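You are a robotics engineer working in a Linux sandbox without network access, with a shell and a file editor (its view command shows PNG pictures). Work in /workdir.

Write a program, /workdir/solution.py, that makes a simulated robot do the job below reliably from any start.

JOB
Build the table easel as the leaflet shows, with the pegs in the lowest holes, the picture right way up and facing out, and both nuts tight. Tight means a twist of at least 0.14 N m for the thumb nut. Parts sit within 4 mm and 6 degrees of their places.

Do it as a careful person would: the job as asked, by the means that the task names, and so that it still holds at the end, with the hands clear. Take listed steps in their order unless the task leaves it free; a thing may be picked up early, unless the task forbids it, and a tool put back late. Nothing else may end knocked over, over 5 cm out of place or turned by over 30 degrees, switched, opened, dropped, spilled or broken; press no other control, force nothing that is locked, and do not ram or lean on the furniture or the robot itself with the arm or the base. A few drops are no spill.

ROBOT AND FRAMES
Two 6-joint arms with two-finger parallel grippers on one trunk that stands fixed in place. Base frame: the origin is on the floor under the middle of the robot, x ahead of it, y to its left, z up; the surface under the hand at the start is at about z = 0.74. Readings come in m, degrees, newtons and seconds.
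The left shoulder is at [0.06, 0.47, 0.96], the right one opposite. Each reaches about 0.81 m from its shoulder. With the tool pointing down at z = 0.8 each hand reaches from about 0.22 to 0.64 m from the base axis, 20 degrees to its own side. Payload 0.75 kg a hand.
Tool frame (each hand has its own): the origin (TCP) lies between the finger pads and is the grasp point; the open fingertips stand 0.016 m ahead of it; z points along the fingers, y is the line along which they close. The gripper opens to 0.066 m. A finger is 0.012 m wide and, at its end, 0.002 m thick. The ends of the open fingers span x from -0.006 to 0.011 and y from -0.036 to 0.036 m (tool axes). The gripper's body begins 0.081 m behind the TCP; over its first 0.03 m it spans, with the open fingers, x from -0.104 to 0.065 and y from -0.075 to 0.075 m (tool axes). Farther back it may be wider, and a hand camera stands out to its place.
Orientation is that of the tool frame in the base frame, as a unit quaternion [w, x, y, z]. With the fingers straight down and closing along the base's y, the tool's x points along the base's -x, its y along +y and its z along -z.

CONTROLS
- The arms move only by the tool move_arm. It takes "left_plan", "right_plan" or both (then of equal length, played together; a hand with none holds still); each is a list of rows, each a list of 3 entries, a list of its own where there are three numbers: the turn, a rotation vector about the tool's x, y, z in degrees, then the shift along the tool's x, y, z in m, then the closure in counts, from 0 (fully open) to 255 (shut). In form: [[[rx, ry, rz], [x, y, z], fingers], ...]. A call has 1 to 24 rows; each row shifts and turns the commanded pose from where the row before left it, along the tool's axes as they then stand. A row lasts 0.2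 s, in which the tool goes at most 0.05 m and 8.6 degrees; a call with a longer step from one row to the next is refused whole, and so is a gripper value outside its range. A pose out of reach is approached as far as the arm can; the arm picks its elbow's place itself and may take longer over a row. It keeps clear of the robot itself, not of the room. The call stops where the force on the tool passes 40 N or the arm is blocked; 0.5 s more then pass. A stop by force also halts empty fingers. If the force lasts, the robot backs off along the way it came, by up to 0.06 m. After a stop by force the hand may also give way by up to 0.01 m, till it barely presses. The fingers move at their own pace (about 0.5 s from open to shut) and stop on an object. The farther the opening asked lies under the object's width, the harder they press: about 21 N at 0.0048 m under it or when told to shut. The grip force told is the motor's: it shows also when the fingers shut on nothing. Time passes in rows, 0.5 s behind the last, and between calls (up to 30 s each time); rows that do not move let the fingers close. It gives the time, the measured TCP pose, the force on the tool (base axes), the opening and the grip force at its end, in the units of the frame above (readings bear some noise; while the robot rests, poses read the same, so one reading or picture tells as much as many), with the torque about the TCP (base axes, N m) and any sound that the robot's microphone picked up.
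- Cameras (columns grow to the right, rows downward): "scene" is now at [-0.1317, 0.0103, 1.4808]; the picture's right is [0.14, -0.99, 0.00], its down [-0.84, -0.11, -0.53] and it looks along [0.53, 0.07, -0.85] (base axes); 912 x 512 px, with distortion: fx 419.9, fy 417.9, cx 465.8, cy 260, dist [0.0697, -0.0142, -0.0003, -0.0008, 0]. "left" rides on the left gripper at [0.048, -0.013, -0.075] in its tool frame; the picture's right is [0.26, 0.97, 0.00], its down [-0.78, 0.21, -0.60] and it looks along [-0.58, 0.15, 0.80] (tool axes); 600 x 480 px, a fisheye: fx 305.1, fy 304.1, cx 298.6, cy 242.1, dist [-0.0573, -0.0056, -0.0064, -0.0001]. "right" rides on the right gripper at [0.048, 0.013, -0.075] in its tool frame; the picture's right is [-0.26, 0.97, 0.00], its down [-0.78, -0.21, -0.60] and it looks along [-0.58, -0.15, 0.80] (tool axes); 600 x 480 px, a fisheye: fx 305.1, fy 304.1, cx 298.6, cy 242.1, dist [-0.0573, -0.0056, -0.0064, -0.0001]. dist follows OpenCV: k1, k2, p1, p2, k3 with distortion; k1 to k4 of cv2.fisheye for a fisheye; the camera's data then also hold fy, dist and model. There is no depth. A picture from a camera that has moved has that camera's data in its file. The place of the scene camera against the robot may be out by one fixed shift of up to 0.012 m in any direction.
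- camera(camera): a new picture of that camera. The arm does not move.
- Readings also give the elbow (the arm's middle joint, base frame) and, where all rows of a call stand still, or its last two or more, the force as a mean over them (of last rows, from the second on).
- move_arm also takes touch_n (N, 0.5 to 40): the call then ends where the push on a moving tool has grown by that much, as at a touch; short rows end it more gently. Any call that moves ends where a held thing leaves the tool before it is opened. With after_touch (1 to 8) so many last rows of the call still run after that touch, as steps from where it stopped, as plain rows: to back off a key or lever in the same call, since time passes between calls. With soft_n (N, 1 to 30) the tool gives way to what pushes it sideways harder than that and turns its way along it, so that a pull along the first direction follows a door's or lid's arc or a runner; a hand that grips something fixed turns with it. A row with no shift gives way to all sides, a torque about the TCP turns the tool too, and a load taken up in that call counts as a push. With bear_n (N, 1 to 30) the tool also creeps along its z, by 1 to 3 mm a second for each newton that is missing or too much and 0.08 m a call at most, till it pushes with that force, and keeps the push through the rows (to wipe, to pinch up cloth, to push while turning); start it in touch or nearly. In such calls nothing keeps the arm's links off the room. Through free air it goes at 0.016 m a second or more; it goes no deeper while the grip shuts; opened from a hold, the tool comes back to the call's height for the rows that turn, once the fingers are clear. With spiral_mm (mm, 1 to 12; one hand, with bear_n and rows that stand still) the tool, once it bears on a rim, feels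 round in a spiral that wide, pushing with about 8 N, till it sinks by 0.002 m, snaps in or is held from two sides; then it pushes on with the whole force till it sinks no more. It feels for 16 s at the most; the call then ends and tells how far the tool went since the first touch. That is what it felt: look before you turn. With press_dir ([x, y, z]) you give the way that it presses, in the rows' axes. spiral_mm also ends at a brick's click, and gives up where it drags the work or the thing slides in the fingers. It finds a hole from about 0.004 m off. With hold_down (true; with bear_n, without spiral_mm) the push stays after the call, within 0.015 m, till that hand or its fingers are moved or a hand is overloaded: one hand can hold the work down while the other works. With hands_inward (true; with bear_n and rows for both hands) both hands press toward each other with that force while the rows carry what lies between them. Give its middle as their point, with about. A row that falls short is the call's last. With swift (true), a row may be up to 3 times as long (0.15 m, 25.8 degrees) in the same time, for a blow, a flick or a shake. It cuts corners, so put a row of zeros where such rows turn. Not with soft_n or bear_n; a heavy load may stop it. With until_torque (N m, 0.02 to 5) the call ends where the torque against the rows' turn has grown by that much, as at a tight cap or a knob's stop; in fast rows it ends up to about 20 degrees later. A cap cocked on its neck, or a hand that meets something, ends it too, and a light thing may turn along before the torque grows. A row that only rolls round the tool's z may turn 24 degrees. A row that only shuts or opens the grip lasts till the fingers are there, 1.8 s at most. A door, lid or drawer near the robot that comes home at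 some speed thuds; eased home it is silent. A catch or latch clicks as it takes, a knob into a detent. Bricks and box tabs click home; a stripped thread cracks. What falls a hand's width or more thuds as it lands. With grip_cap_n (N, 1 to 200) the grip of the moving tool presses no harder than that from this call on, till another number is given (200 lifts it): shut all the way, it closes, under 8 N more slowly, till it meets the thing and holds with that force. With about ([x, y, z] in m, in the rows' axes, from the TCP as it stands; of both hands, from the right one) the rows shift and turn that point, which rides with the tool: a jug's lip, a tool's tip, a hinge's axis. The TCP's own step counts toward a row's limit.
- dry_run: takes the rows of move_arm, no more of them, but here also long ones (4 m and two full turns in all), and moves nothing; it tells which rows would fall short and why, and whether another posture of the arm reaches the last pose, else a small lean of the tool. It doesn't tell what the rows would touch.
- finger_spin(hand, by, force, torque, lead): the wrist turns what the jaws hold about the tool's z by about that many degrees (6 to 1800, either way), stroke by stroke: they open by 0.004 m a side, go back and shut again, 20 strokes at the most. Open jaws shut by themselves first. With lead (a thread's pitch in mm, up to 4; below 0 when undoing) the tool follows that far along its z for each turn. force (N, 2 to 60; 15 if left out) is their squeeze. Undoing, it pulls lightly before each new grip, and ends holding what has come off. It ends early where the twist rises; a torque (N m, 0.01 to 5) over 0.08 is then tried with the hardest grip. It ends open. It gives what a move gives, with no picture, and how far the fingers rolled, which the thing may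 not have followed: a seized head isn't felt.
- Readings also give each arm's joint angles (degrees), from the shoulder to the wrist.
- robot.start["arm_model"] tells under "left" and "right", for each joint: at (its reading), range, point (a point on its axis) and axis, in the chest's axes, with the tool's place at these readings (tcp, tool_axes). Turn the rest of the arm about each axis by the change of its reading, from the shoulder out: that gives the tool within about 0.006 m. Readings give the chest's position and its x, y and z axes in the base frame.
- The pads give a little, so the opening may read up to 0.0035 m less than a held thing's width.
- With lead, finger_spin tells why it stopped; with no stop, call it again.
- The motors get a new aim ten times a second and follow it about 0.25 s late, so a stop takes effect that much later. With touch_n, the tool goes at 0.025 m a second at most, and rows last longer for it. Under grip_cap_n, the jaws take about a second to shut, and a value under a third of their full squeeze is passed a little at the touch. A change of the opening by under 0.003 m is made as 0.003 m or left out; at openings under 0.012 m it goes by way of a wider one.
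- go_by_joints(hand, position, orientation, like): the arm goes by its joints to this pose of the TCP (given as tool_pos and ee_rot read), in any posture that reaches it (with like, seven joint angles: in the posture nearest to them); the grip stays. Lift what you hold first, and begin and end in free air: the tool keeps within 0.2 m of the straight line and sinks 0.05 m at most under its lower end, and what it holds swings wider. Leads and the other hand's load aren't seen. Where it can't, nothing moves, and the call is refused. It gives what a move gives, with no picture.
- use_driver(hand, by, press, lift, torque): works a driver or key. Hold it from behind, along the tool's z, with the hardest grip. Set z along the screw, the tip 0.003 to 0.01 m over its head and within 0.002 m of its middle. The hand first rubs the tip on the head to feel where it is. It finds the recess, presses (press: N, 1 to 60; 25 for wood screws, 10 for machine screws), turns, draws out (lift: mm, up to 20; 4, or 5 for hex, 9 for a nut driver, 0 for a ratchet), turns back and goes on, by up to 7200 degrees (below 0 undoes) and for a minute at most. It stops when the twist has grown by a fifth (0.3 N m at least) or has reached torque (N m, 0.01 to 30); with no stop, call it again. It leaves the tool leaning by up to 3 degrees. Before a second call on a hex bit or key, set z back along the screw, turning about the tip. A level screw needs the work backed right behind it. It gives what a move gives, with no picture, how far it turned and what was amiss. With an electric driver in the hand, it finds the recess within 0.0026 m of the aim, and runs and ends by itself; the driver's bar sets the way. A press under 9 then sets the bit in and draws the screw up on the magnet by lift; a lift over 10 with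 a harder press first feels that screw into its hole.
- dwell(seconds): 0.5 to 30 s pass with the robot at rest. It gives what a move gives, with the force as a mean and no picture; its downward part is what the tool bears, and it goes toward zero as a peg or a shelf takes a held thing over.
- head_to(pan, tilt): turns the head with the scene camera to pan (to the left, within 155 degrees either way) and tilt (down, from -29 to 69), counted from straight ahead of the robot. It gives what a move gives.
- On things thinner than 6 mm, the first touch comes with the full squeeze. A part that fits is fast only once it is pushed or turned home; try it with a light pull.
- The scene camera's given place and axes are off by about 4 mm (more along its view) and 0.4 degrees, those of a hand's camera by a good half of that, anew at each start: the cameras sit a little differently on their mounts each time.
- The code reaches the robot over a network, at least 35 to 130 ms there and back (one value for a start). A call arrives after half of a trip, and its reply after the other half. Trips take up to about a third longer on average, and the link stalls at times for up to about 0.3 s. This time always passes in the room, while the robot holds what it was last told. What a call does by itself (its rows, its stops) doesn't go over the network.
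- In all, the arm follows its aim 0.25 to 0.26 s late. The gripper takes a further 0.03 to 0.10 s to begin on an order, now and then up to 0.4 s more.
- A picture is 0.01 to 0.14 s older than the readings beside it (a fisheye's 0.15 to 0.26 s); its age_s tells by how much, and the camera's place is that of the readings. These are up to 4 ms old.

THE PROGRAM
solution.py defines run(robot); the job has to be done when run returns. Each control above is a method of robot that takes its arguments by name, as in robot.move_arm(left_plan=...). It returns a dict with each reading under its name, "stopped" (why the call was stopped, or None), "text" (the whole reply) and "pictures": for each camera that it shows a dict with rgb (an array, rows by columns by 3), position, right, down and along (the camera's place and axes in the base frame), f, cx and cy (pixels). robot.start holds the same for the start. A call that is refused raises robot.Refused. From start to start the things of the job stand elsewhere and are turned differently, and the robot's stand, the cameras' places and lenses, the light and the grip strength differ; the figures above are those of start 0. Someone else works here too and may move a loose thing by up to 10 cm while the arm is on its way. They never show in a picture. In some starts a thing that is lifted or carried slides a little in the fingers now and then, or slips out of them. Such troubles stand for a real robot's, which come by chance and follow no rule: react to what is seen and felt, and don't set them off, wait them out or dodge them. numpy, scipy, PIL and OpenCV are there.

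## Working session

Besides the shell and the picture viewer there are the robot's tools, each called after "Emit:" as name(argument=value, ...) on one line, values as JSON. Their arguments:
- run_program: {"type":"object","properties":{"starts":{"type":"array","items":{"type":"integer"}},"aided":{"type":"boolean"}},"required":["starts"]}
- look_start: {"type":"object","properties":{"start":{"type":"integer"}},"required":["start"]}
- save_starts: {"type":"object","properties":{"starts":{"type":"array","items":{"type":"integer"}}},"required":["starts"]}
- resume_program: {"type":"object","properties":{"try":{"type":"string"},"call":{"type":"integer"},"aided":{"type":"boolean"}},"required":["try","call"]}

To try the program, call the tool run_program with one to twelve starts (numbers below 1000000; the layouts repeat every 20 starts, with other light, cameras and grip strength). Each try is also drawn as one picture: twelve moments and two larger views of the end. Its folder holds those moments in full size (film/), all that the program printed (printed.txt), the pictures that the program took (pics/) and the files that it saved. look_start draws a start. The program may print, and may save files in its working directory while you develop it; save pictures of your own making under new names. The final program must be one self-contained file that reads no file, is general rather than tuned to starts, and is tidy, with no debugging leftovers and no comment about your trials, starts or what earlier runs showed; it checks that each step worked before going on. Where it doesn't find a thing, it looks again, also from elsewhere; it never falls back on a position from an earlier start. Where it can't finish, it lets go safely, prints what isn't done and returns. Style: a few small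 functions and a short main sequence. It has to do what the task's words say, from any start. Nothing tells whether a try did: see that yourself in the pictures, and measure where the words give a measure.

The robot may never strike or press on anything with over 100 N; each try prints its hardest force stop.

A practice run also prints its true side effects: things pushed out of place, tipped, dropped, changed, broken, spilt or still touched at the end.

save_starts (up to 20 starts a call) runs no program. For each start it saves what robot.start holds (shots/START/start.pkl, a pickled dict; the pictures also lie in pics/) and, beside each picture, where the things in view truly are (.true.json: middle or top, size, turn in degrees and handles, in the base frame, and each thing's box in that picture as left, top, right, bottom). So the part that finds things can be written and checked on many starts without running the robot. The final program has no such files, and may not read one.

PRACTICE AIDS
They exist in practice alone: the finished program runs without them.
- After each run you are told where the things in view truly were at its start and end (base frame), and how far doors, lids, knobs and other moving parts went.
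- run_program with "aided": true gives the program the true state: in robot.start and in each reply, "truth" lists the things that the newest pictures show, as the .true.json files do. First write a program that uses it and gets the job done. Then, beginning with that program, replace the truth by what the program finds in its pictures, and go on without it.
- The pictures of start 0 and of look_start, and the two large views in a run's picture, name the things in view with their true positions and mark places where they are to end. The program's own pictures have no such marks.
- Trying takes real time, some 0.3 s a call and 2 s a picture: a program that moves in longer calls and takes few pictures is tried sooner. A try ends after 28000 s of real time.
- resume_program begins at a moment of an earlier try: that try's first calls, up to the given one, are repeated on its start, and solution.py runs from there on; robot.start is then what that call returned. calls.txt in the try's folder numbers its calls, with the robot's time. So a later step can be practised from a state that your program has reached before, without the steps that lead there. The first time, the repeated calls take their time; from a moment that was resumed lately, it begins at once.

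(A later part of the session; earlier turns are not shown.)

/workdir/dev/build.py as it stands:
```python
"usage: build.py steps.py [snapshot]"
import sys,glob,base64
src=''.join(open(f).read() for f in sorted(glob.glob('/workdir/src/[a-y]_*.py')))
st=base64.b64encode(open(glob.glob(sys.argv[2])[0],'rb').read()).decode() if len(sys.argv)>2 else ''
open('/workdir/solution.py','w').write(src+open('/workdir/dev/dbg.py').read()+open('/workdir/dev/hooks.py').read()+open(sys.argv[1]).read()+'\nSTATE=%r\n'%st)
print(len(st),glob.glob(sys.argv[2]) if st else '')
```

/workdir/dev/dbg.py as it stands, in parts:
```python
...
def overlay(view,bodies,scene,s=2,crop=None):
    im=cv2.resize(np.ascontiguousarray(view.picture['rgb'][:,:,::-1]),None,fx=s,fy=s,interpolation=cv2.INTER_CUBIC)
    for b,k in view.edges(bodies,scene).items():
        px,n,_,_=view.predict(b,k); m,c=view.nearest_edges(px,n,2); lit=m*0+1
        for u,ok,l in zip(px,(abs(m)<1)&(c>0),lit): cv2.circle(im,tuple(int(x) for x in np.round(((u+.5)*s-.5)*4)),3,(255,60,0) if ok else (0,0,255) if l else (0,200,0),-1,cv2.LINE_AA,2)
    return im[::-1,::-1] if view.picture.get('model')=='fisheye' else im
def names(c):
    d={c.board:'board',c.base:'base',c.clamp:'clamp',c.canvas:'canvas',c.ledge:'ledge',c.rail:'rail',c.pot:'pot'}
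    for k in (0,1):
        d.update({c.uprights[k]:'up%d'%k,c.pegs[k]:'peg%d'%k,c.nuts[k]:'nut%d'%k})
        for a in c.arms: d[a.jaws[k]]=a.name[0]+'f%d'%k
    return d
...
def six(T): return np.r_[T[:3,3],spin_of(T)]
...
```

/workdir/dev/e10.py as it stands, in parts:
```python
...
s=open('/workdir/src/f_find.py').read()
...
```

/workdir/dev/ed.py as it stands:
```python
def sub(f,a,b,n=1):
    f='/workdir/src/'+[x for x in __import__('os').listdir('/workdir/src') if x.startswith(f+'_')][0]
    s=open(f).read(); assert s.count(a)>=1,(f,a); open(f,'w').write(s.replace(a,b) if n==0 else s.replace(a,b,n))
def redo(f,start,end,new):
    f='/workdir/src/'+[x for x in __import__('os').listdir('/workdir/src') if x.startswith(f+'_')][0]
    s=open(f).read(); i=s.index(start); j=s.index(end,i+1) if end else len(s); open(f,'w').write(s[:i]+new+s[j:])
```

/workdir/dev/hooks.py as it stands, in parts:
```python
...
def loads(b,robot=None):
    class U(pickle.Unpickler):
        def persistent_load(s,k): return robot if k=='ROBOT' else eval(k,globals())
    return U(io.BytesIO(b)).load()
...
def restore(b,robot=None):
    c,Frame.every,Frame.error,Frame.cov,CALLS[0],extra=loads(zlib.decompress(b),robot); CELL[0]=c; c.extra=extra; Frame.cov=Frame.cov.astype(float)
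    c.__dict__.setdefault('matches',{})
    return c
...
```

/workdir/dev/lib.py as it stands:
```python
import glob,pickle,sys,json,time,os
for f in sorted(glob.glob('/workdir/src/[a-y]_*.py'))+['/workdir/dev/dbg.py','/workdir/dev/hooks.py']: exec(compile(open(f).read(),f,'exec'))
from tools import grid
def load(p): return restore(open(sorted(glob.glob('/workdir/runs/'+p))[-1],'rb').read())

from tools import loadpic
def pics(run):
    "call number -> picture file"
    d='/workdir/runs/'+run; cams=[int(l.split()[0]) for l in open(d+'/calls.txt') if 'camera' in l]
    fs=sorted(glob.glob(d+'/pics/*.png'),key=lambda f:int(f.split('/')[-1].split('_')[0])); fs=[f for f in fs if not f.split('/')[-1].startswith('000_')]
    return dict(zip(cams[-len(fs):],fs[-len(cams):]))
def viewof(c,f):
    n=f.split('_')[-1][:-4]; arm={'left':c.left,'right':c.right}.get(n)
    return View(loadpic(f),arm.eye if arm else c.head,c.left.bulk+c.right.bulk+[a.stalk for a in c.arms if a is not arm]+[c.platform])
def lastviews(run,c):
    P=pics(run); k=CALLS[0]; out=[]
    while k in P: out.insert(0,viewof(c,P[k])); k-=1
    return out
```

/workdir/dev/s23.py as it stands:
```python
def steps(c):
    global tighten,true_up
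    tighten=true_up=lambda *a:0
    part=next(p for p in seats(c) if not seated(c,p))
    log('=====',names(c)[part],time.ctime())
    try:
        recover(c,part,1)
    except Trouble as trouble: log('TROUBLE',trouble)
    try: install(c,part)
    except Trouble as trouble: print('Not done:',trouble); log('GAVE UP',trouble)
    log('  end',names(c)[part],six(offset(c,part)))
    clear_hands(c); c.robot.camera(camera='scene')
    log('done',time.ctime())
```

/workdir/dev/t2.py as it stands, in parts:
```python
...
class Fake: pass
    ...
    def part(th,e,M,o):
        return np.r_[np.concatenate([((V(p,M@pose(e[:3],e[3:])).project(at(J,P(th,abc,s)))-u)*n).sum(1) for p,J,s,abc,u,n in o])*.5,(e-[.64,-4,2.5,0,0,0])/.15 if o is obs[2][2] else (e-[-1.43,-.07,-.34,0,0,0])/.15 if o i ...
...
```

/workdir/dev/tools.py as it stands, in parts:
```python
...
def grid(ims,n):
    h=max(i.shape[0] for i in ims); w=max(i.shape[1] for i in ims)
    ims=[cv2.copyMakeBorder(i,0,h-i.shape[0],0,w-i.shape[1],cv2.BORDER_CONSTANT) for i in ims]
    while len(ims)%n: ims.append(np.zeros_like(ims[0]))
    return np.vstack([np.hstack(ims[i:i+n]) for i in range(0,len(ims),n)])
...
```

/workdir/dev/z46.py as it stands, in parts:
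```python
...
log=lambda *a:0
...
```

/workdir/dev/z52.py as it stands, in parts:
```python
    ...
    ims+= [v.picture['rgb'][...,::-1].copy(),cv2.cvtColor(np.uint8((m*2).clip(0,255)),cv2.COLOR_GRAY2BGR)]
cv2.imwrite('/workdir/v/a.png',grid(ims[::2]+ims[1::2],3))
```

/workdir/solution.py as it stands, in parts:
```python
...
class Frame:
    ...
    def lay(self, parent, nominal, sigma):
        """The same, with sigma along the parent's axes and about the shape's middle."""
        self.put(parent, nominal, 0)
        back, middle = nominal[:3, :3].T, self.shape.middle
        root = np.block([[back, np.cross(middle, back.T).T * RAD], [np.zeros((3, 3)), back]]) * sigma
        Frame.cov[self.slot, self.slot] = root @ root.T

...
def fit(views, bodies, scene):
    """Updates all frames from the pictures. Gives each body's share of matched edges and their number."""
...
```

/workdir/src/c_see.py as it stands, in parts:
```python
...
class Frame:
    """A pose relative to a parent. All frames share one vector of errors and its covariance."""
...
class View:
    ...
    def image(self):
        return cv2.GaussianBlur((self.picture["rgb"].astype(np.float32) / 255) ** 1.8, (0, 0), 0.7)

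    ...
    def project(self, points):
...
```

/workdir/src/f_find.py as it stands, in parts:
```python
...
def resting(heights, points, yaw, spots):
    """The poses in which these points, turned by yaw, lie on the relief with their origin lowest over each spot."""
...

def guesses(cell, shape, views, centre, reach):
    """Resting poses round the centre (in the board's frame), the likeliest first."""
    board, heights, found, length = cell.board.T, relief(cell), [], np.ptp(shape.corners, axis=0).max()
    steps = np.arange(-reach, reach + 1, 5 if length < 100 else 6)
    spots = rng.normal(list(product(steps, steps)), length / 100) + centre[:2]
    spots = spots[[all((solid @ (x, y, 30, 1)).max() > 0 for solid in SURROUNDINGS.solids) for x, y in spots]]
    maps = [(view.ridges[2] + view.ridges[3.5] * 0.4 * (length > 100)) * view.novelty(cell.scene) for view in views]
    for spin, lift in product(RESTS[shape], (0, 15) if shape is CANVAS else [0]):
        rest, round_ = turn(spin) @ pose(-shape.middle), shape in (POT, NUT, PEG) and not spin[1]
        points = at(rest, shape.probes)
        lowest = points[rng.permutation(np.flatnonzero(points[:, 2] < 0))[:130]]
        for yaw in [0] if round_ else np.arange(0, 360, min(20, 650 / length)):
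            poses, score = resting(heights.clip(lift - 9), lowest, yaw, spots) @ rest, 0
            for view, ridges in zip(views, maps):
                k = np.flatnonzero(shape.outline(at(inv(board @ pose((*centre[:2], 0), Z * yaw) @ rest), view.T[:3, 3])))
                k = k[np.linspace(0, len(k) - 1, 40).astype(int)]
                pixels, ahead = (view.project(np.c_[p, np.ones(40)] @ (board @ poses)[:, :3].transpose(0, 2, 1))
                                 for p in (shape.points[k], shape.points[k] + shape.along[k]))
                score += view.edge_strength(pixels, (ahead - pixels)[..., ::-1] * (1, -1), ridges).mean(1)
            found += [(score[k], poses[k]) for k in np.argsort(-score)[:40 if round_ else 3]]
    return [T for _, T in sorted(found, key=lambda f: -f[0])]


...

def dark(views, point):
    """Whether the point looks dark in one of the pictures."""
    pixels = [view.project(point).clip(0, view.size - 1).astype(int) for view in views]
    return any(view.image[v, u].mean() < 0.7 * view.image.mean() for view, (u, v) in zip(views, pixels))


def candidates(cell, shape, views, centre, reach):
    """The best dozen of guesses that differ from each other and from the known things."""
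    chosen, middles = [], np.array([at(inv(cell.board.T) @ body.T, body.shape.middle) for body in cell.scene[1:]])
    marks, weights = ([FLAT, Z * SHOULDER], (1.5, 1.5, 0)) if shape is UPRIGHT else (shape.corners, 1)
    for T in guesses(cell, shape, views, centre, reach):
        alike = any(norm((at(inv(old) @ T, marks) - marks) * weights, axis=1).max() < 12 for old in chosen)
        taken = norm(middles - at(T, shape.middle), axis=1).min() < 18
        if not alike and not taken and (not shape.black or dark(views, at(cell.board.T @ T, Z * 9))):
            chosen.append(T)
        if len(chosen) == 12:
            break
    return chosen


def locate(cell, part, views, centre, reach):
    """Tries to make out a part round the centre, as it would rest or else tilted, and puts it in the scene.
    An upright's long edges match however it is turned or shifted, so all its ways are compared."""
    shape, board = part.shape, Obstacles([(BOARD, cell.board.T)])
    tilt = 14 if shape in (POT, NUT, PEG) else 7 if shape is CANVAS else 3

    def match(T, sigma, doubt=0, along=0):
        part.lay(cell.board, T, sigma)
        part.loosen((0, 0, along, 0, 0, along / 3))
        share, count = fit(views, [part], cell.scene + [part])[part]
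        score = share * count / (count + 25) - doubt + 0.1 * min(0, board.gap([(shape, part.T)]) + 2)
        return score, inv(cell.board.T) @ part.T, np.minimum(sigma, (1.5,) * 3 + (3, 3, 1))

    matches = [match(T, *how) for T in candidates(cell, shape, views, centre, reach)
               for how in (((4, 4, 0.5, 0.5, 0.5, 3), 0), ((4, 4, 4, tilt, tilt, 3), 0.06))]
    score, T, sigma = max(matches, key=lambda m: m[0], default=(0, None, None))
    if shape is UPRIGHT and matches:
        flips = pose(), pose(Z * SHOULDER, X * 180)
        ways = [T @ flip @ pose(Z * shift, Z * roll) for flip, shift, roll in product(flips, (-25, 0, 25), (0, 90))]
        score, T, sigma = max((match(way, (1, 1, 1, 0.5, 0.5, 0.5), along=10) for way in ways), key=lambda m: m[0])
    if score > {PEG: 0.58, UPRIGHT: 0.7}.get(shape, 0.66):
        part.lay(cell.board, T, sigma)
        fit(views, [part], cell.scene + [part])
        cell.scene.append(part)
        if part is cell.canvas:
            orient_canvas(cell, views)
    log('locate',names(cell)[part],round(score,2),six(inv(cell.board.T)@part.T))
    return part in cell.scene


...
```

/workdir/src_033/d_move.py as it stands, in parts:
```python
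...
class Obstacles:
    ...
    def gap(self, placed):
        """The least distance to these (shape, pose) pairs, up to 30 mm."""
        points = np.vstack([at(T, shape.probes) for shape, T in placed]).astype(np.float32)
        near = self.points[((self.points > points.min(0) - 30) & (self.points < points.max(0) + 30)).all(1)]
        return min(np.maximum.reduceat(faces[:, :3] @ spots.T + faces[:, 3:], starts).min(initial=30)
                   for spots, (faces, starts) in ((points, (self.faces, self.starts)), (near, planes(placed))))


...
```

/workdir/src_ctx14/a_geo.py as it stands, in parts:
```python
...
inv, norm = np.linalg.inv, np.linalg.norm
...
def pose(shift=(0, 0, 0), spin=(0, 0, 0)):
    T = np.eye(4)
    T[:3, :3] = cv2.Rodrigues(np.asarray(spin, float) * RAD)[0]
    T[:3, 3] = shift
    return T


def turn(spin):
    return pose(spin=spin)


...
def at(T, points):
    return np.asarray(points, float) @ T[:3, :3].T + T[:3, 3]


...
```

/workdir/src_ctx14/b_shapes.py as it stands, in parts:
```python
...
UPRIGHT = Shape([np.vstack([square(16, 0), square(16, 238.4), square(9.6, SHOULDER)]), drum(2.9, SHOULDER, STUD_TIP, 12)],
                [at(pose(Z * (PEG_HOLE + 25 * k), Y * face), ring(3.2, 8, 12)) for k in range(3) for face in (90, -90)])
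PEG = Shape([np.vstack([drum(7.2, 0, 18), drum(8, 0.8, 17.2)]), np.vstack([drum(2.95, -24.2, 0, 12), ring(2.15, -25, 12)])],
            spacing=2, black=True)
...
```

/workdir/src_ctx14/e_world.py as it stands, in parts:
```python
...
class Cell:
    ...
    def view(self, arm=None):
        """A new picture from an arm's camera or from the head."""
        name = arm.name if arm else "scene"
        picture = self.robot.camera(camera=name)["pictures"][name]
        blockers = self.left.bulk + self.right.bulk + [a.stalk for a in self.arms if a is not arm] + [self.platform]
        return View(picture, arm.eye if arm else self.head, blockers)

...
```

```bash
cd /workdir/dev; cut -c1-170 ../runs/043_start41/log.txt;  python build.py s23.py /workdir/runs/040_start50/snap_734_trouble.pkl
```

```text
[790 0s] ===== clamp Tue Dec 29 03:17:27 2026
[800 1400s] look ['r'] 
[804 1406s] look ['r'] 
[804 1406s] locate clamp 0.89 [ 182.92 -212.77   -3.12   -1.55   19.94    8.91]
[804 1406s] plan clamp 25.6 [('right', array([ -8., -58.,   4.]), array([ 0. ,  0.5, -0.9]), -15)]
[809 1433s] look ['r'] clamp 0.97
[813 1437s] look ['r'] clamp 0.97
[821 1447s] look ['r'] clamp 0.81
[832 1472s] look ['l', 'r'] base 0.80 easel 0.92 up0 0.84 up1 0.78 clamp 0.86
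[832 1472s]    seen 77.4 [ 3.94 -1.36] [-0.82  5.16 -0.95] base [34.29 -2.47  0.5 ]
[838 1478s] look ['l', 'r'] base 0.75 easel 0.91 up0 0.82 up1 0.78 clamp 0.77
[838 1478s]    seen 57.6 [ 1.07 -0.6 ] [-0.25  3.57 -0.52] base [33.8  -2.57  0.5 ]
[842 1484s]    at 56.6 [0.32 0.42]
[843 1485s]    fk 50.2 [ 0.76 -0.43]
[846 1486s] look ['l', 'r'] base 0.79 easel 0.82 up0 0.83 up1 0.61 clamp 0.87
[846 1486s]    seen 50.1 [ 1.38 -0.09] [-0.15  0.23 -0.31] base [33.31 -2.72  0.5 ]
[847 1488s]    fk 44.0 [-0.52 -0.22]
[850 1489s] look ['l', 'r'] base 0.80 easel 0.92 up0 0.88 up1 0.79 clamp 0.89
[850 1489s]    seen 43.1 [-0.75 -0.24] [-0.51  0.64  0.03] base [33.54 -2.86  0.45]
[851 1492s]    fk 31.8 [-0.12  0.18]
[854 1493s] look ['l', 'r'] base 0.81 easel 0.91 up0 0.71 up1 0.69 clamp 0.86
[854 1493s]    seen 32.5 [-1.66  1.15] [ 0.45 -0.37  0.08] base [33.45 -3.03  0.54]
[855 1497s]    fk 15.3 [1.45 0.27]
[858 1498s] look ['l', 'r'] base 0.83 easel 0.88 up0 0.59 up1 0.38 clamp 0.85
[858 1498s]    seen 23.9 [-0.09  0.28] [ 8.68 -3.3   1.22] base [33.87 -3.19  0.61]
[859 1501s]    fk 26.3 [ 0.01 -0.8 ]
[862 1502s] look ['l', 'r'] base 0.85 easel 0.88 up0 0.64 up1 0.69 clamp 0.92
[862 1502s]    seen 27.2 [0.4  0.78] [ 8.2  -3.75  0.79] base [33.67 -3.18  0.67]
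[863 1505s]    fk 30.6 [-0.08 -0.2 ]
[866 1506s] look ['l', 'r'] base 0.85 easel 0.92 up0 0.50 up1 0.73 clamp 0.90
[866 1506s]    seen 31.1 [-0.89  2.03] [ 7.96 -4.09  0.74] base [33.6  -3.12  0.62]
[867 1508s]    fk 32.9 [ 0.87 -1.22]
[870 1509s] look ['l', 'r'] base 0.85 easel 0.92 up0 0.62 up1 0.83 clamp 0.88
[870 1509s]    seen 32.4 [-0.04  1.66] [ 7.19 -3.46  1.6 ] base [33.77 -3.31  0.66]
[871 1512s]    fk 35.1 [-0.63  0.64]
[874 1513s] look ['l', 'r'] base 0.85 easel 0.93 up0 0.69 up1 0.79 clamp 0.84
[874 1513s]    seen 35.4 [-1.26  2.23] [ 7.37 -2.91  1.16] base [33.72 -3.29  0.68]
[875 1515s]    fk 38.3 [ 0.81 -0.48]
[878 1516s] look ['l', 'r'] base 0.85 easel 0.92 up0 0.79 up1 0.77 clamp 0.88
[878 1516s]    seen 38.8 [0.93 1.06] [ 7.43 -3.23  0.74] base [33.74 -3.28  0.66]
[878 1516s] in mount: it binds h 38.8
[879 1520s] TROUBLE it binds
[894 1549s] look ['l', 'r'] clamp 0.87
[898 1567s] plan clamp 8.3 [('right', array([ -8., -59.,   5.]), array([ 0.1,  0.4, -0.9]), 0)]
[908 1587s] look ['l', 'r'] base 0.85 easel 0.84 up0 0.77 up1 0.85 clamp 0.92
[908 1587s]    seen 78.4 [ 1.1  -1.73] [-0.89 -0.06 -0.36] base [34.02 -2.77  0.62]
[912 1591s] look ['l', 'r'] base 0.89 easel 0.91 up0 0.85 up1 0.88 clamp 0.87
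[912 1591s]    seen 56.9 [ 1.51 -0.73] [-0.05  0.01 -0.24] base [33.46 -3.02  0.53]
[913 1594s]    at 56.7 [ 0.6  -0.38]
[914 1595s]    fk 49.5 [ 0.16 -0.29]
[917 1596s] look ['l', 'r'] base 0.92 easel 0.91 up0 0.83 up1 0.82 clamp 0.89
[917 1596s]    seen 48.6 [ 1.54 -0.26] [-0.73  0.4  -0.04] base [33.45 -3.02  0.47]
[918 1598s]    fk 39.2 [ 0.57 -1.31]
[921 1599s] look ['l', 'r'] base 0.91 easel 0.90 up0 0.76 up1 0.82 clamp 0.82
[921 1599s]    seen 38.9 [ 0.62 -1.23] [-0.32 -0.54 -0.32] base [33.38 -3.09  0.4 ]
[922 1602s]    fk 25.7 [-0.38  0.3 ]
[925 1603s] look ['l', 'r'] base 0.85 easel 0.94 up0 0.64 up1 0.74 clamp 0.86
[925 1603s]    seen 24.3 [-0.75  0.32] [-0.44 -0.63  0.03] base [33.35 -2.79  0.44]
[926 1607s]    fk 0.9 [-0.83  0.49]
[929 1608s] look ['l', 'r'] base 0.79 easel 0.93 up0 0.67 up1 0.78 clamp 0.75
[929 1608s]    seen 0.6 [-0.3   0.07] [ 0.27 -0.43  0.13] base [33.6  -2.99  0.58]
[934 1615s] look ['l', 'r'] base 0.74 easel 0.94 up0 0.74 up1 0.77 clamp 0.75
[934 1615s] final -0.1 [-0.05  0.07  0.  ] [0.58 0.27 0.32] base [33.66 -3.05  0.08 -0.02 -0.05  0.57]
[934 1615s]   end clamp [-0.02  0.   -0.07  0.58  0.27  0.32]
[943 1638s] done Tue Dec 29 03:23:15 2026
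464484 ['/workdir/runs/040_start50/snap_734_trouble.pkl']
```

Emit:
resume_program(try="040_start50", call=734)

```text
start 50: the program ran to its end; ended at 1530 s after 101 calls; force stops 0; side effects: none; picture: runs/044_start50/film.png
truly, at the start (base frame, m): easel upright middle [0.378, 0.215, 0.769], turned -90.0 degrees; ledge peg middle [0.428, 0.393, 0.777], turned -90.0 degrees; easel upright middle [0.378, 0.265, 0.769], turned -90.0 degrees; ledge peg middle [0.428, 0.337, 0.777], turned -90.0 degrees; canvas ledge middle [0.293, -0.215, 0.761], turned -90.0 degrees; flower canvas middle [0.514, -0.215, 0.812], turned -90.0 degrees; canvas clamp bar middle [0.377, -0.215, 0.762], turned -90.0 degrees; easel head rail middle [0.452, -0.168, 0.763], turned 81.0 degrees; blue dipper pot middle [0.519, 0.387, 0.772], turned 41.0 degrees; thumb nut middle [0.258, 0.373, 0.756], turned 131.0 degrees; thumb nut middle [0.317, 0.44, 0.756], turned -170.0 degrees; easel base middle [0.419, 0.05, 0.776], turned -90.0 degrees; easel work board middle [0.389, 0.05, 0.764], turned -90.0 degrees; blue tray middle [0.649, -0.135, 0.752], turned -90.0 degrees; easel leaflet middle [0.694, 0.304, 0.873], turned -87.0 degrees
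truly, at the end (base frame, m): easel upright middle [0.459, -0.012, 0.897], turned 91.0 degrees; easel upright middle [0.457, 0.108, 0.897], turned 91.0 degrees; ledge peg middle [0.443, -0.012, 0.83], turned -85.0 degrees; canvas ledge middle [0.44, 0.048, 0.85], turned -89.0 degrees; flower canvas middle [0.441, 0.048, 0.918], turned -89.0 degrees; canvas clamp bar middle [0.462, 0.049, 0.983], turned -89.0 degrees; easel head rail middle [0.449, -0.166, 0.763], turned 88.0 degrees; blue dipper pot middle [0.346, 0.047, 0.779], turned -78.0 degrees; thumb nut middle [0.258, 0.373, 0.756], turned 131.0 degrees; thumb nut middle [0.317, 0.44, 0.756], turned -170.0 degrees; painted red t-shirt middle [0.377, -0.566, 0.772], its own corners (two of the hem, then the upper outer ends) [[0.298, -0.57, 0.741], [0.37, -0.562, 0.741], [0.426, -0.664, 0.741], [0.322, -0.489, 0.741]], the middle of its top edge [0.461, -0.588, 0.745], 21% lying open; fabric paint middle [0.374, -0.86, 0.831], turned -90.0 degrees; folded painted t-shirt middle [0.395, -0.855, 0.771], turned -89.0 degrees
[734 0s] ===== clamp
[835 1530s] done Tue Dec 29 03:49:25 2026
```

```bash
cd /workdir/dev; export OMP_NUM_THREADS=1; grep "plan\|TROUBLE\|locate\|end" ../runs/044_start50/log.txt | cut -c1-200; python build.py s23.py /workdir/runs/040_start43/snap_453_trouble.pkl; nohup python z46.py 040_,030,031,032,034,039 > o1.txt 2>&1 &
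```

```text
[750 1316s] locate clamp 0.56 [ 103.93 -234.57   14.53    0.55   24.29   -1.35]
[754 1341s] locate clamp 0.48 [ 244.45 -201.48   -1.28    1.04    4.45   92.13]
[760 1379s] locate clamp 0.65 [ 232.15 -167.69   15.52  125.23 -117.18    9.61]
[765 1410s] locate clamp 0.85 [ 108.4  -235.07   15.15   -0.22  -14.97   -1.33]
[765 1410s] plan clamp 21.3 [('right', array([ -8., -73.,   5.]), array([ 0. ,  0.7, -0.7]), 0)]
[826 1510s]   end clamp [ 0.25  0.57 -0.54  0.16  1.78 -0.31]
426632 ['/workdir/runs/040_start43/snap_453_trouble.pkl']
```

Emit:
resume_program(try="040_start43", call=453)

```text
start 43: the program ran to its end; ended at 2171 s after 462 calls; force stops 0; side effects: none; picture: runs/045_start43/film.png
truly, at the start (base frame, m): easel upright middle [0.428, 0.115, 0.769], turned -90.0 degrees; ledge peg middle [0.478, 0.293, 0.777], turned -90.0 degrees; easel upright middle [0.428, 0.165, 0.769], turned -90.0 degrees; ledge peg middle [0.478, 0.237, 0.777], turned -90.0 degrees; canvas ledge middle [0.312, -0.313, 0.761], turned 93.0 degrees; flower canvas middle [0.564, -0.315, 0.812], turned -90.0 degrees; canvas clamp bar middle [0.427, -0.315, 0.762], turned -90.0 degrees; easel head rail middle [0.499, -0.315, 0.764], turned -90.0 degrees; blue dipper pot middle [0.435, 0.367, 0.768], turned -60.0 degrees; thumb nut middle [0.311, 0.259, 0.756], turned 78.0 degrees; thumb nut middle [0.358, 0.36, 0.751], turned 43.0 degrees; easel base middle [0.469, -0.05, 0.776], turned -90.0 degrees; easel work board middle [0.439, -0.05, 0.764], turned -90.0 degrees
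truly, at the end (base frame, m): easel upright middle [0.478, -0.082, 0.897], turned 90.0 degrees; ledge peg middle [0.478, 0.293, 0.777], turned -89.0 degrees; easel upright middle [0.478, 0.037, 0.897], turned 90.0 degrees; ledge peg middle [0.365, 0.097, 0.764], turned -95.0 degrees; canvas ledge middle [0.312, -0.313, 0.761], turned 93.0 degrees; flower canvas middle [0.564, -0.315, 0.812], turned -90.0 degrees; canvas clamp bar middle [0.427, -0.315, 0.762], turned -90.0 degrees; easel head rail middle [0.499, -0.315, 0.764], turned -90.0 degrees; blue dipper pot middle [0.366, -0.023, 0.779], turned -87.0 degrees; thumb nut middle [0.311, 0.259, 0.756], turned 78.0 degrees; thumb nut middle [0.358, 0.36, 0.751], turned 43.0 degrees; painted red t-shirt middle [0.427, -0.666, 0.772], its own corners (two of the hem, then the upper outer ends) [[0.348, -0.67, 0.741], [0.42, -0.662, 0.741], [0.476, -0.764, 0.741], [0.372, -0.589, 0.741]], the middle of its top edge [0.511, -0.688, 0.745], 21% lying open
[453 0s] ===== peg0
Trouble with a peg: it is not to be found.
Trouble with a peg: it is not to be found.
Trouble with a peg: it is not to be found.
Trouble with a peg: it is not to be found.
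Trouble with a peg: it is not to be found.
Trouble with a peg: it is not to be found.
Trouble with a peg: it is not to be found.
Trouble with a peg: it is not to be found.
Trouble with a peg: it is not to be found.
Trouble with a peg: it is not to be found.
Trouble with a peg: it is not to be found.
Trouble with a peg: it is not to be found.
Not done: a peg could not be put in
[915 2171s] done Tue Dec 29 04:26:20 2026
```

```bash
cd /workdir/dev; cat o1.txt; grep locate ../runs/045_start43/log.txt | cut -c1-100 | awk '{print}' | head -60
```

```text
030_11_ledge_450 27s - 0.32  | - 0.39  | - 0.35  | - 0.34  | - 0.37 
030_4_up0_138 16s - 0.69 
031_22_up1_262 17s FOUND 0.73 [-0.  7. -1.]
031_25_nut0_863 4s FOUND 0.83 [ 2. -0. -3.]
031_34_clamp_611 15s FOUND 0.83 [-7. -3.  0.]
032_26_nut1_1276 4s FOUND 0.85 [ 1. -4. -1.]
034_30_canvas_487 22s FOUND 0.81 [-2.  5. -1.]
039_41_pot_94 4s FOUND 0.67 [ 3.  6. -2.]
039_41_up0_180 19s FOUND 0.83 [ 2.  7. -1.]
039_42_up0_146 20s FOUND 0.86 [-2.  1. -0.]
039_42_up1_268 20s FOUND 0.90 [-2.  1. -1.]
039_43_up0_178 17s FOUND 0.86 [-2. -3.  0.]
039_44_up0_138 21s FOUND 0.91 [-3. -1. -1.]
039_45_pot_125 4s FOUND 0.78 [-4. -7. -2.]
039_45_up1_306 17s FOUND 0.88 [-4. -6. -3.]
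039_47_up1_303 21s FOUND 0.89 [ 0. -2. -1.]
039_50_canvas_1564 25s FOUND 0.73 [-1.  6.  1.]
039_50_ledge_1425 20s FOUND 0.88 [-0.  6.  1.]
039_50_peg1_1299 6s FOUND 0.73 [-4.  6.  0.]
039_50_up0_136 18s FOUND 0.80 [-2.  6.  1.]
039_52_canvas_914 25s FOUND 0.76 [-5.  3. -0.]
039_52_canvas_986 27s FOUND 0.82 [-4.  3. -1.]
039_52_ledge_759 21s FOUND 0.92 [-2.  6. -1.]
039_52_peg0_423 6s FOUND 0.65 [2. 3. 2.]
039_52_pot_102 4s FOUND 0.74 [ 1.  3. -1.]
039_52_up0_197 19s FOUND 0.93 [ 1.  5. -1.]
039_52_up1_320 20s FOUND 0.89 [ 1.  3. -1.]
040_43_peg0_453 6s FOUND 0.59 [ 1. -1.  1.]
040_43_peg0_490 7s - 0.43  | - 0.44  | - 0.43  | - 0.48  | - 0.45 
040_50_clamp_734 19s FOUND 0.73 [ 6.  6. -7.]
040_50_clamp_770 18s FOUND 0.78 [ 4.  6. -1.]
[470 860s] locate peg0 0.43 [-72.26 151.73  12.07  -3.56 120.84  12.52]
[474 873s] locate peg0 0.45 [-72.17 151.92  13.02 -44.34 115.9   -9.17]
[481 901s] locate peg0 0.4 [-70.81 152.92  15.99 -82.51   7.06 152.05]
[488 930s] locate peg0 0.48 [ 40.64 137.26  34.97 -83.24  84.18  57.  ]
[492 943s] locate peg0 0.52 [-70.67 153.34  14.1  -19.19 109.26  12.31]
[508 977s] locate peg0 0.47 [  48.36  220.21   16.93   62.38   34.75 -104.78]
[512 990s] locate peg0 0.49 [ 81.36 112.59  42.32 176.67   0.53  14.28]
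[516 1004s] locate peg0 0.42 [ 82.39 125.5   38.4    5.51  81.1   25.29]
[520 1017s] locate peg0 0.54 [ 90.66  13.99  21.32  81.82  79.12 -79.8 ]
[524 1029s] locate peg0 0.45 [-80.48 148.16  27.36 -17.96  67.38 -25.09]
[541 1063s] locate peg0 0.47 [ 87.7   75.91  22.08  97.84  56.88 -49.06]
[546 1076s] locate peg0 0.48 [-72.14 156.43   3.69  66.78  78.07 -57.22]
[550 1090s] locate peg0 0.48 [-69.75 140.61   9.64 -35.34  90.7   10.92]
[554 1102s] locate peg0 0.5 [-40.45 152.96   8.28  22.56  75.55 -15.82]
[559 1120s] locate peg0 0.43 [ -55.81  140.82   23.99   57.2   -45.2  -119.25]
[575 1153s] locate peg0 0.39 [ 47.37 218.59  16.66  63.71  33.77 -78.77]
[581 1175s] locate peg0 0.5 [ 98.22 146.63  19.78   2.17  35.4  -19.15]
[587 1199s] locate peg0 0.53 [-66.23 158.28  14.8  -34.07  71.82  34.38]
[591 1212s] locate peg0 0.48 [ -74.86  137.3    14.05   55.34  -41.79 -122.98]
[597 1234s] locate peg0 0.45 [-87.61  33.66  52.3   99.07  70.71 -61.38]
[614 1275s] locate peg0 0.49 [-86.2  207.79  10.87 -51.98  65.39  85.22]
[618 1287s] locate peg0 0.47 [ -95.69  144.12   18.54   97.87  -20.04 -116.98]
[622 1300s] locate peg0 0.45 [ -8.73 138.94  26.27 -72.2   49.03  93.71]
[626 1315s] locate peg0 0.47 [-161.3   266.81   10.69  170.74    0.32   16.7 ]
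[630 1328s] locate peg0 0.48 [ -68.69  151.73   18.21 -171.05    2.13  -47.88]
[645 1357s] locate peg0 0.49 [ 31.58 152.84  18.04  -4.11  55.66  16.64]
[650 1373s] locate peg0 0.45 [-66.69 161.88  13.02  45.69  72.08 -59.2 ]
[655 1392s] locate peg0 0.4 [-62.17  34.64  68.43 -45.84  52.81  69.43]
[659 1406s] locate peg0 0.44 [ -10.05  155.48    8.87 -107.86   12.33  127.16]
[664 1421s] locate peg0 0.41 [  67.3   140.29   23.8   135.02  -19.19 -111.31]
[678 1448s] locate peg0 0.46 [-208.47   -9.74   -0.86  -82.85   73.95   78.2 ]
[682 1461s] locate peg0 0.55 [-203.69   98.62   -0.73  -94.65    9.47  141.47]
[686 1476s] locate peg0 0.3 [-198.98   66.49    9.    180.     -0.      0.  ]
[692 1499s] locate peg0 0.49 [ 47.98 -19.57  59.01  35.88  89.43 -32.02]
[698 1520s] locate peg0 0.39 [-199.14  243.12   -0.79   67.66   70.18  -67.79]
[713 1556s] locate peg0 0.44 [-212.36  122.61   -1.34  -20.65   76.45   25.32]
[719 1576s] locate peg0 0.45 [-221.08  -55.57   -4.37  -38.15   88.87   35.89]
[723 1588s] locate peg0 0.37 [-207.43    9.06    5.32 -155.05    0.58   33.92]
[727 1603s] locate peg0 0.47 [-56.78 149.71   4.79 -97.05  29.93 146.63]
[732 1621s] locate peg0 0.42 [-210.57    4.22   -1.34  -70.87   53.58   86.89]
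[748 1654s] locate peg0 0.36 [-208.36  -70.89   -0.7   -52.17   45.74   77.91]
[752 1666s] locate peg0 0.35 [-203.05    3.5    -1.34  -61.12   60.38   74.94]
[756 1680s] locate peg0 0.48 [-203.51    8.01   -1.39  -61.12   60.38   74.94]
[763 1707s] locate peg0 0.39 [-205.26  -17.64   -1.34  -80.38   45.54   98.55]
[769 1730s] locate peg0 0.33 [-201.73  108.6    -0.69  126.58    1.28 -126.6 ]
[784 1763s] locate peg0 0.46 [-72.   148.16   8.72 -31.85  90.13  36.58]
[788 1774s] locate peg0 0.42 [-68.84 144.39  23.73  14.41  84.86   1.37]
[794 1798s] locate peg0 0.5 [-59.29 160.39   7.28  86.42  43.25 -92.72]
[799 1815s] locate peg0 0.47 [ -95.83  144.66   24.51   87.55  -18.58 -119.74]
[804 1832s] locate peg0 0.5 [-103.87  136.55   30.64  -59.36   70.67   90.78]
[819 1866s] locate peg0 0.38 [ 13.56  34.98  63.88  72.67  56.78 -84.79]
[824 1881s] locate peg0 0.46 [ -33.43  146.8    -2.42  121.63   -6.46 -127.45]
[828 1895s] locate peg0 0.52 [ -91.61  143.26   44.17 -166.63   -1.46   30.31]
[834 1921s] locate peg0 0.52 [-182.39   28.89   -4.56   25.3    87.49  -36.87]
[840 1948s] locate peg0 0.42 [-193.81  145.58    5.92 -165.15    0.22   14.77]
[856 1982s] locate peg0 0.37 [-276.43  127.28   -1.56   97.45   27.6  -118.28]
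[861 2000s] locate peg0 0.47 [-222.29  282.88    1.62   -4.7    94.99   -1.35]
[865 2013s] locate peg0 0.33 [-210.25  142.3    -0.79  -91.27   51.71   91.44]
[870 2031s] locate peg0 0.37 [-210.32  196.71   -1.34  -80.38   45.54   98.55]
[874 2044s] locate peg0 0.41 [-214.96  241.95   -1.34  -80.38   45.54   98.55]
```

```bash
cd /workdir/dev; export OMP_NUM_THREADS=1; cat > z55.py <<'E'
from lib import *
import lib
lib.log=lambda *a:0
ims=[]
for f in ('bench/040_43_peg0_453.pkl','bench/040_43_peg0_490.pkl'):
    run,name,out,centre,truth=pickle.load(open(f,'rb')); views=[]
    for pic,fixed,state in out:
        c=restore(state); part={v:b for b,v in names(c).items()}[name]
        v=viewof(c,pic); v.fixed=loads(fixed); views.append(v)
    part.lay(c.board,pose((-71,147,14.5),Z*-5)@turn(Y*113),(2,2,1,3,3,3))
    print(fit(views,[part],c.scene+[part]),six(inv(c.board.T)@part.T))
    for v in views:
        e=Frame.error.copy(),Frame.cov.copy(); r=fit([v],[part],c.scene+[part])[part]; Frame.error,Frame.cov=e
        px=(v.size-v.project(at(part.T,part.shape.middle)))*4
        im=overlay(v,[part],c.scene+[part],4); u,w=px.clip(150,np.array(im.shape[1::-1])-150).astype(int); im=im[w-150:w+150,u-150:u+150].copy()
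        cv2.putText(im,'%.2f %d'%r,(4,20),0,.7,(0,255,0),2); ims.append(im)
cv2.imwrite('/workdir/v/a.png',grid(ims,6))
E
python z55.py
```

```text
{<lib.Frame object at 0x7f589d3032a0>: (np.float64(0.5541871921182266), np.float64(406.0))} [-70.65 147.69  13.81   3.74 114.61   1.24]
{<lib.Frame object at 0x7f589d3c3700>: (np.float64(0.5833333333333334), np.float64(408.0))} [-70.26 147.4   13.62   3.37 116.57   0.17]
```

View /workdir/v/a.png

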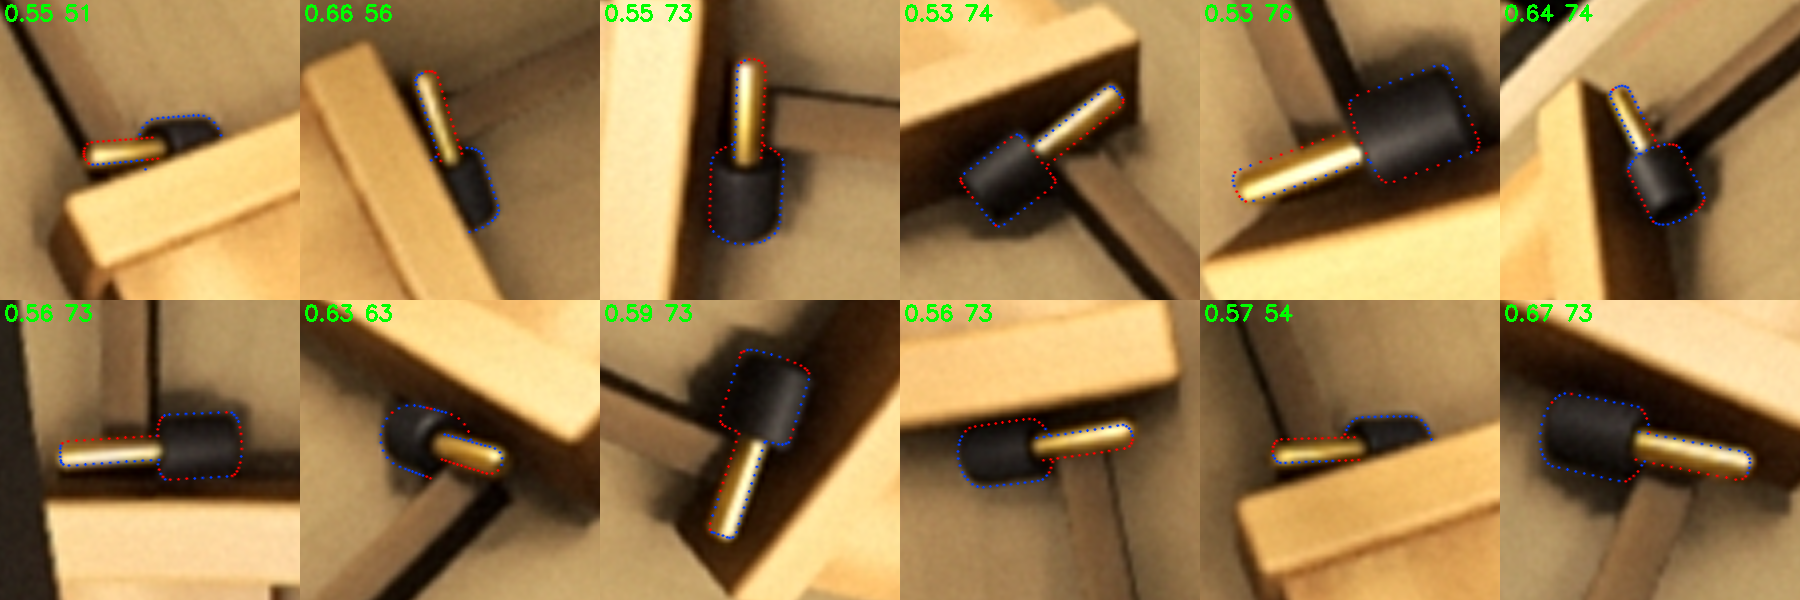

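```bash
cd /workdir/dev; export OMP_NUM_THREADS=1; python - <<'E'
from ed import *
redo('f','def dark(','def candidates','')
sub('f','def guesses(','''def glint(views, shape, poses):
    """How much a peg's brass shaft outshines its black head at these poses, from 0 to 1. Other parts have no such mark."""
    if shape is not PEG:
        return 0
    points = poses[..., None, :3, 3] + poses[..., None, :3, 2] * np.c_[[-19, -14, -9, 4, 9, 14]]
    pixels = [view.project(points).clip(0, view.size - 1).astype(int) for view in views]
    shades = np.log([view.image[p[..., 1], p[..., 0], 1] + 0.01 for view, p in zip(views, pixels)])
    return (np.median(shades[..., :3], -1) - np.median(shades[..., 3:], -1)).clip(0, 2.5).mean(0) / 2.5


def guesses(''')
sub('f','''            poses, score = resting(heights.clip(lift - 9), lowest, yaw, spots) @ rest, 0
''','''            poses = resting(heights.clip(lift - 9), lowest, yaw, spots) @ rest
            score = 100 * glint(views, shape, board @ poses)
''')
sub('f',"if not alike and not taken and (not shape.black or dark(views, at(cell.board.T @ T, Z * 9))):","if not alike and not taken:")
sub('f','''        score = share * count / (count + 25) - doubt + 0.1 * min(0, board.gap([(shape, part.T)]) + 2)
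''','''        score = share * count / (count + 25) - doubt + 0.1 * min(0, board.gap([(shape, part.T)]) + 2)
        score += 0.5 * glint(views, shape, part.T)
''')
sub('f','{PEG: 0.58, UPRIGHT: 0.7}','{PEG: 0.85, UPRIGHT: 0.7}')
E
grep -n "dark(" ../src/*; cat > z56.py <<'E'
# negative cases for the peg search
from lib import *
import lib
for f in sorted(f for p in sys.argv[1].split(',') for f in glob.glob('bench/*%s*.pkl'%p)):
    run,name,out,centre,truth=pickle.load(open(f,'rb')); views=[]; res=[]
    for pic,fixed,state in out[:3]:
        c=restore(state); v=viewof(c,pic); v.fixed=loads(fixed); views.append(v)
        if len(views)<2: continue
        part=Frame(c.board,pose(),0,PEG); LAST=[]; lib.log=lambda *a:LAST.append(a); lib.names=lambda c:{part:'x'}
        locate(c,part,views,centre,140); res.append('%.2f'%LAST[-1][2]+(str(LAST[-1][3][:3].round()) if LAST[-1][2]>.75 else ''))
    print(f[6:-4],*res,flush=True)
E
(sed 's/        if ok:/        if False:/' z46.py > z46b.py; python z46b.py peg > o1.txt 2>&1; python z56.py 03_,031,032,040_50,039_41,039_42 >> o1.txt 2>&1 ) &  python z56.py 039_45,039_47,039_50_[lcu],039_52_[lcu],039_52_pot,039_43,039_44 > o2.txt 2>&1; wait; cat o1.txt o2.txt
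```

```text
039_50_peg1_1299 7s FOUND 1.16 [-4.  6.  1.]
039_52_peg0_423 8s - 0.83  | FOUND 0.93 [ 1.  3. -1.]
040_43_peg0_453 8s FOUND 1.05 [-24.   0.   9.] | FOUND 0.88 [-24.  -0.   9.] | FOUND 0.90 [ -5. -21.  10.] | FOUND 0.88 [-22. -12.   8.] | FOUND 0.91 [-22. -12.   8.]
040_43_peg0_490 8s FOUND 0.86 [-16.   9. -17.] | - 0.84  | FOUND 0.87 [ 1. -0.  3.] | - 0.83  | - 0.83 
031_22_up1_262 0.83[ 67. 207.  17.]
031_25_nut0_863 0.81[  3. 111.  35.]
031_34_clamp_611 0.88[  13. -328.    8.]
032_26_nut1_1276 0.84[ 21. 127.  35.]
039_41_pot_94 0.85[ 13. 226.  31.]
039_41_up0_180 0.82[-81.  49.  39.]
039_42_up0_146 0.86[ 29. 203.  30.]
039_42_up1_268 0.87[ 74. 125.  30.] 0.82[ 61. 119.  46.]
040_50_clamp_734 0.82[  99. -303.   19.] 0.80[ 101. -289.   17.]
040_50_clamp_770 0.90[ 103. -304.   21.] 0.89[  96. -294.   23.]
039_43_up0_178 0.81[-87.  23.  63.] 0.82[-89.  21.  56.]
039_44_up0_138 0.50 0.69
039_45_pot_125 0.89[ 81. 335.   8.]
039_45_up1_306 0.85[-51. 291.   8.] 0.82[ 21. 277.  30.]
039_47_up1_303 0.75 0.78[ 16. 131.  33.]
039_50_canvas_1564 0.86[105. -73.   8.] 0.83[ 78. -58.   5.]
039_50_ledge_1425 0.71
039_50_up0_136 0.82[ 38. 170.  20.]
039_52_canvas_914 0.79[  25. -325.   31.]
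039_52_canvas_986 0.82[ 359. -205.   -6.]
039_52_ledge_759 0.91[-203.  -87.   -1.]
039_52_pot_102 0.89[118. 233.  30.]
039_52_up0_197 0.96[-59.  33.  29.]
039_52_up1_320 0.82[ 33. 355.  39.]
```

```bash
cd /workdir/dev; export OMP_NUM_THREADS=1; cat > z57.py <<'E'
from lib import *
import lib
def feats(views,T):
    pts=at(T,np.outer([-19,-14,-9,4,9,14],Z)); out=[]
    for v in views:
        p=v.project(pts).clip(0,v.size-1).astype(int); s=np.log(v.image[p[:,1],p[:,0]]+.004); m=np.log(np.median(v.image[140:340,200:400].reshape(-1,3),0)); s=s-m
        a,b=np.median(s[:3],0),np.median(s[3:],0); out.append('(sh %.1f %.1f hd %.1f %.1f)'%(a[1],a[2]-a[0],b[1],b[2]-b[0]))
    return ' '.join(out)
for f in sorted(f for p in sys.argv[1].split(',') for f in glob.glob('bench/*%s*.pkl'%p)):
    run,name,out,centre,truth=pickle.load(open(f,'rb')); views=[]
    for pic,fixed,state in out[:3]:
        c=restore(state); v=viewof(c,pic); v.fixed=loads(fixed); views.append(v)
    part=Frame(c.board,pose(),0,PEG); LAST=[]; lib.log=lambda *a:LAST.append(a); lib.names=lambda c:{part:'x'}
    if '040_43' in f: part.lay(c.board,pose((-70.5,147.5,13.7))@turn((3.5,115,1)),0); print('TRUE',feats(views,part.T))
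    locate(c,part,views,centre,140); print(f[6:-4],'%.2f'%LAST[-1][2],part in c.scene,feats(views,part.T),flush=True)
E
sed -i 's/PEG: 0.85/PEG: 0.5/' ../src/f_find.py; python z57.py peg,031,032,040_50,039_41,039_42 > o1.txt 2>&1 &  python z57.py 039_45,039_47,039_50_[lcu],039_52_[lcu],039_52_pot,039_43,039_44 > o2.txt 2>&1; wait; cat o1.txt o2.txt
```

```text
031_22_up1_262 0.83 True (sh -0.5 -0.5 hd -3.9 0.6) (sh 0.4 -0.3 hd -2.8 -1.0)
031_25_nut0_863 0.81 True (sh 0.4 -0.1 hd -1.9 -1.7) (sh -0.2 -0.3 hd -2.9 -1.2)
031_34_clamp_611 0.87 True (sh 0.7 -0.1 hd -2.3 -1.0) (sh 0.5 -0.5 hd -1.2 -0.2)
032_26_nut1_1276 0.97 True (sh -1.0 -0.9 hd -4.1 0.7) (sh -0.2 -0.5 hd -3.3 -1.0)
039_41_pot_94 0.95 True (sh -1.1 -0.1 hd -3.4 0.8) (sh 0.1 -0.1 hd -2.1 -1.1)
039_41_up0_180 0.81 True (sh 0.3 0.2 hd -2.8 -1.7) (sh 0.1 -0.3 hd -2.9 -0.8)
039_42_up0_146 0.80 True (sh 0.1 0.1 hd -3.5 -0.1) (sh 0.2 0.1 hd -1.7 -1.0)
039_42_up1_268 0.78 True (sh 0.1 0.0 hd -3.2 -0.8) (sh 0.3 -0.0 hd -2.6 -1.9) (sh 0.2 -0.2 hd -1.4 -0.7)
039_50_peg1_1299 1.15 True (sh -0.6 -0.7 hd -3.2 0.6) (sh 0.6 -0.4 hd -0.7 0.9)
039_52_peg0_423 0.95 True (sh -0.5 -1.2 hd -1.8 0.7) (sh 0.3 -0.1 hd -1.1 0.7) (sh -0.6 -1.6 hd -2.5 0.5)
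TRUE (sh 0.5 -0.0 hd -1.8 -0.3) (sh 0.6 0.0 hd -2.1 1.0) (sh -0.1 -0.6 hd -2.5 0.6)
040_43_peg0_453 0.89 True (sh 0.7 0.1 hd -1.8 -0.3) (sh 0.8 -0.0 hd -2.1 1.0) (sh -1.8 -0.2 hd -2.4 0.7)
TRUE (sh 0.7 0.6 hd -1.8 0.8) (sh -0.4 -1.5 hd -2.6 0.8) (sh 0.3 0.1 hd -2.9 0.5)
040_43_peg0_490 0.83 True (sh -1.8 0.2 hd -3.1 0.6) (sh -0.0 -1.1 hd -2.9 0.7) (sh 0.3 0.1 hd -2.8 0.6)
040_50_clamp_734 0.82 True (sh 0.2 -0.5 hd -2.5 -0.4) (sh 0.4 -0.5 hd -2.0 -0.0) (sh 0.4 -0.5 hd -3.0 -0.9)
040_50_clamp_770 0.86 True (sh 0.1 -0.5 hd -3.8 0.3) (sh -0.1 -0.2 hd -3.2 0.1) (sh -0.0 -0.7 hd -2.9 -1.1)
039_43_up0_178 0.81 True (sh 0.5 0.2 hd -2.4 4.2) (sh 0.1 1.5 hd -3.3 3.1) (sh -0.0 0.8 hd -3.0 3.6)
039_44_up0_138 0.72 True (sh 0.7 0.5 hd -1.4 0.7) (sh 0.5 0.5 hd -3.1 0.6) (sh 0.4 0.2 hd -2.0 0.3)
039_45_pot_125 0.87 True (sh -0.4 -0.1 hd -4.1 2.2) (sh -0.4 -0.3 hd -3.4 1.4)
039_45_up1_306 0.81 True (sh 0.0 -0.6 hd -2.3 -1.5) (sh 0.1 -0.2 hd -2.7 -1.2) (sh 0.1 -0.2 hd -2.1 -2.0)
039_47_up1_303 0.79 True (sh 0.3 -0.3 hd -1.3 -1.3) (sh 0.6 0.2 hd -2.4 -1.9) (sh 0.6 0.5 hd -2.8 -1.9)
039_50_canvas_1564 0.82 True (sh 0.3 0.2 hd -2.4 4.0) (sh 0.3 0.3 hd -2.4 3.9) (sh 0.3 0.4 hd -2.5 4.0)
039_50_ledge_1425 0.71 True (sh 0.9 0.0 hd -0.3 0.2) (sh 0.5 -0.2 hd -2.5 -0.8)
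039_50_up0_136 0.87 True (sh -1.1 -0.1 hd -3.3 -0.4) (sh 0.0 0.1 hd -2.1 -1.1)
039_52_canvas_914 0.85 True (sh 0.2 0.5 hd -1.1 2.6) (sh 0.3 0.6 hd -2.4 2.3)
039_52_canvas_986 0.87 True (sh 0.1 0.4 hd -2.1 3.6) (sh 0.2 0.5 hd -2.4 3.3)
039_52_ledge_759 0.85 True (sh 0.2 0.2 hd -1.5 0.7) (sh 0.3 0.5 hd -4.4 0.7)
039_52_pot_102 0.86 True (sh 0.6 -0.3 hd -1.4 2.2) (sh 1.0 0.2 hd -3.6 2.4)
039_52_up0_197 0.94 True (sh 0.7 -0.0 hd -3.4 0.7) (sh 0.3 -0.0 hd -3.4 0.1)
039_52_up1_320 0.84 True (sh 0.5 0.6 hd -2.6 -1.5) (sh 0.3 0.2 hd -2.2 -2.2)
```

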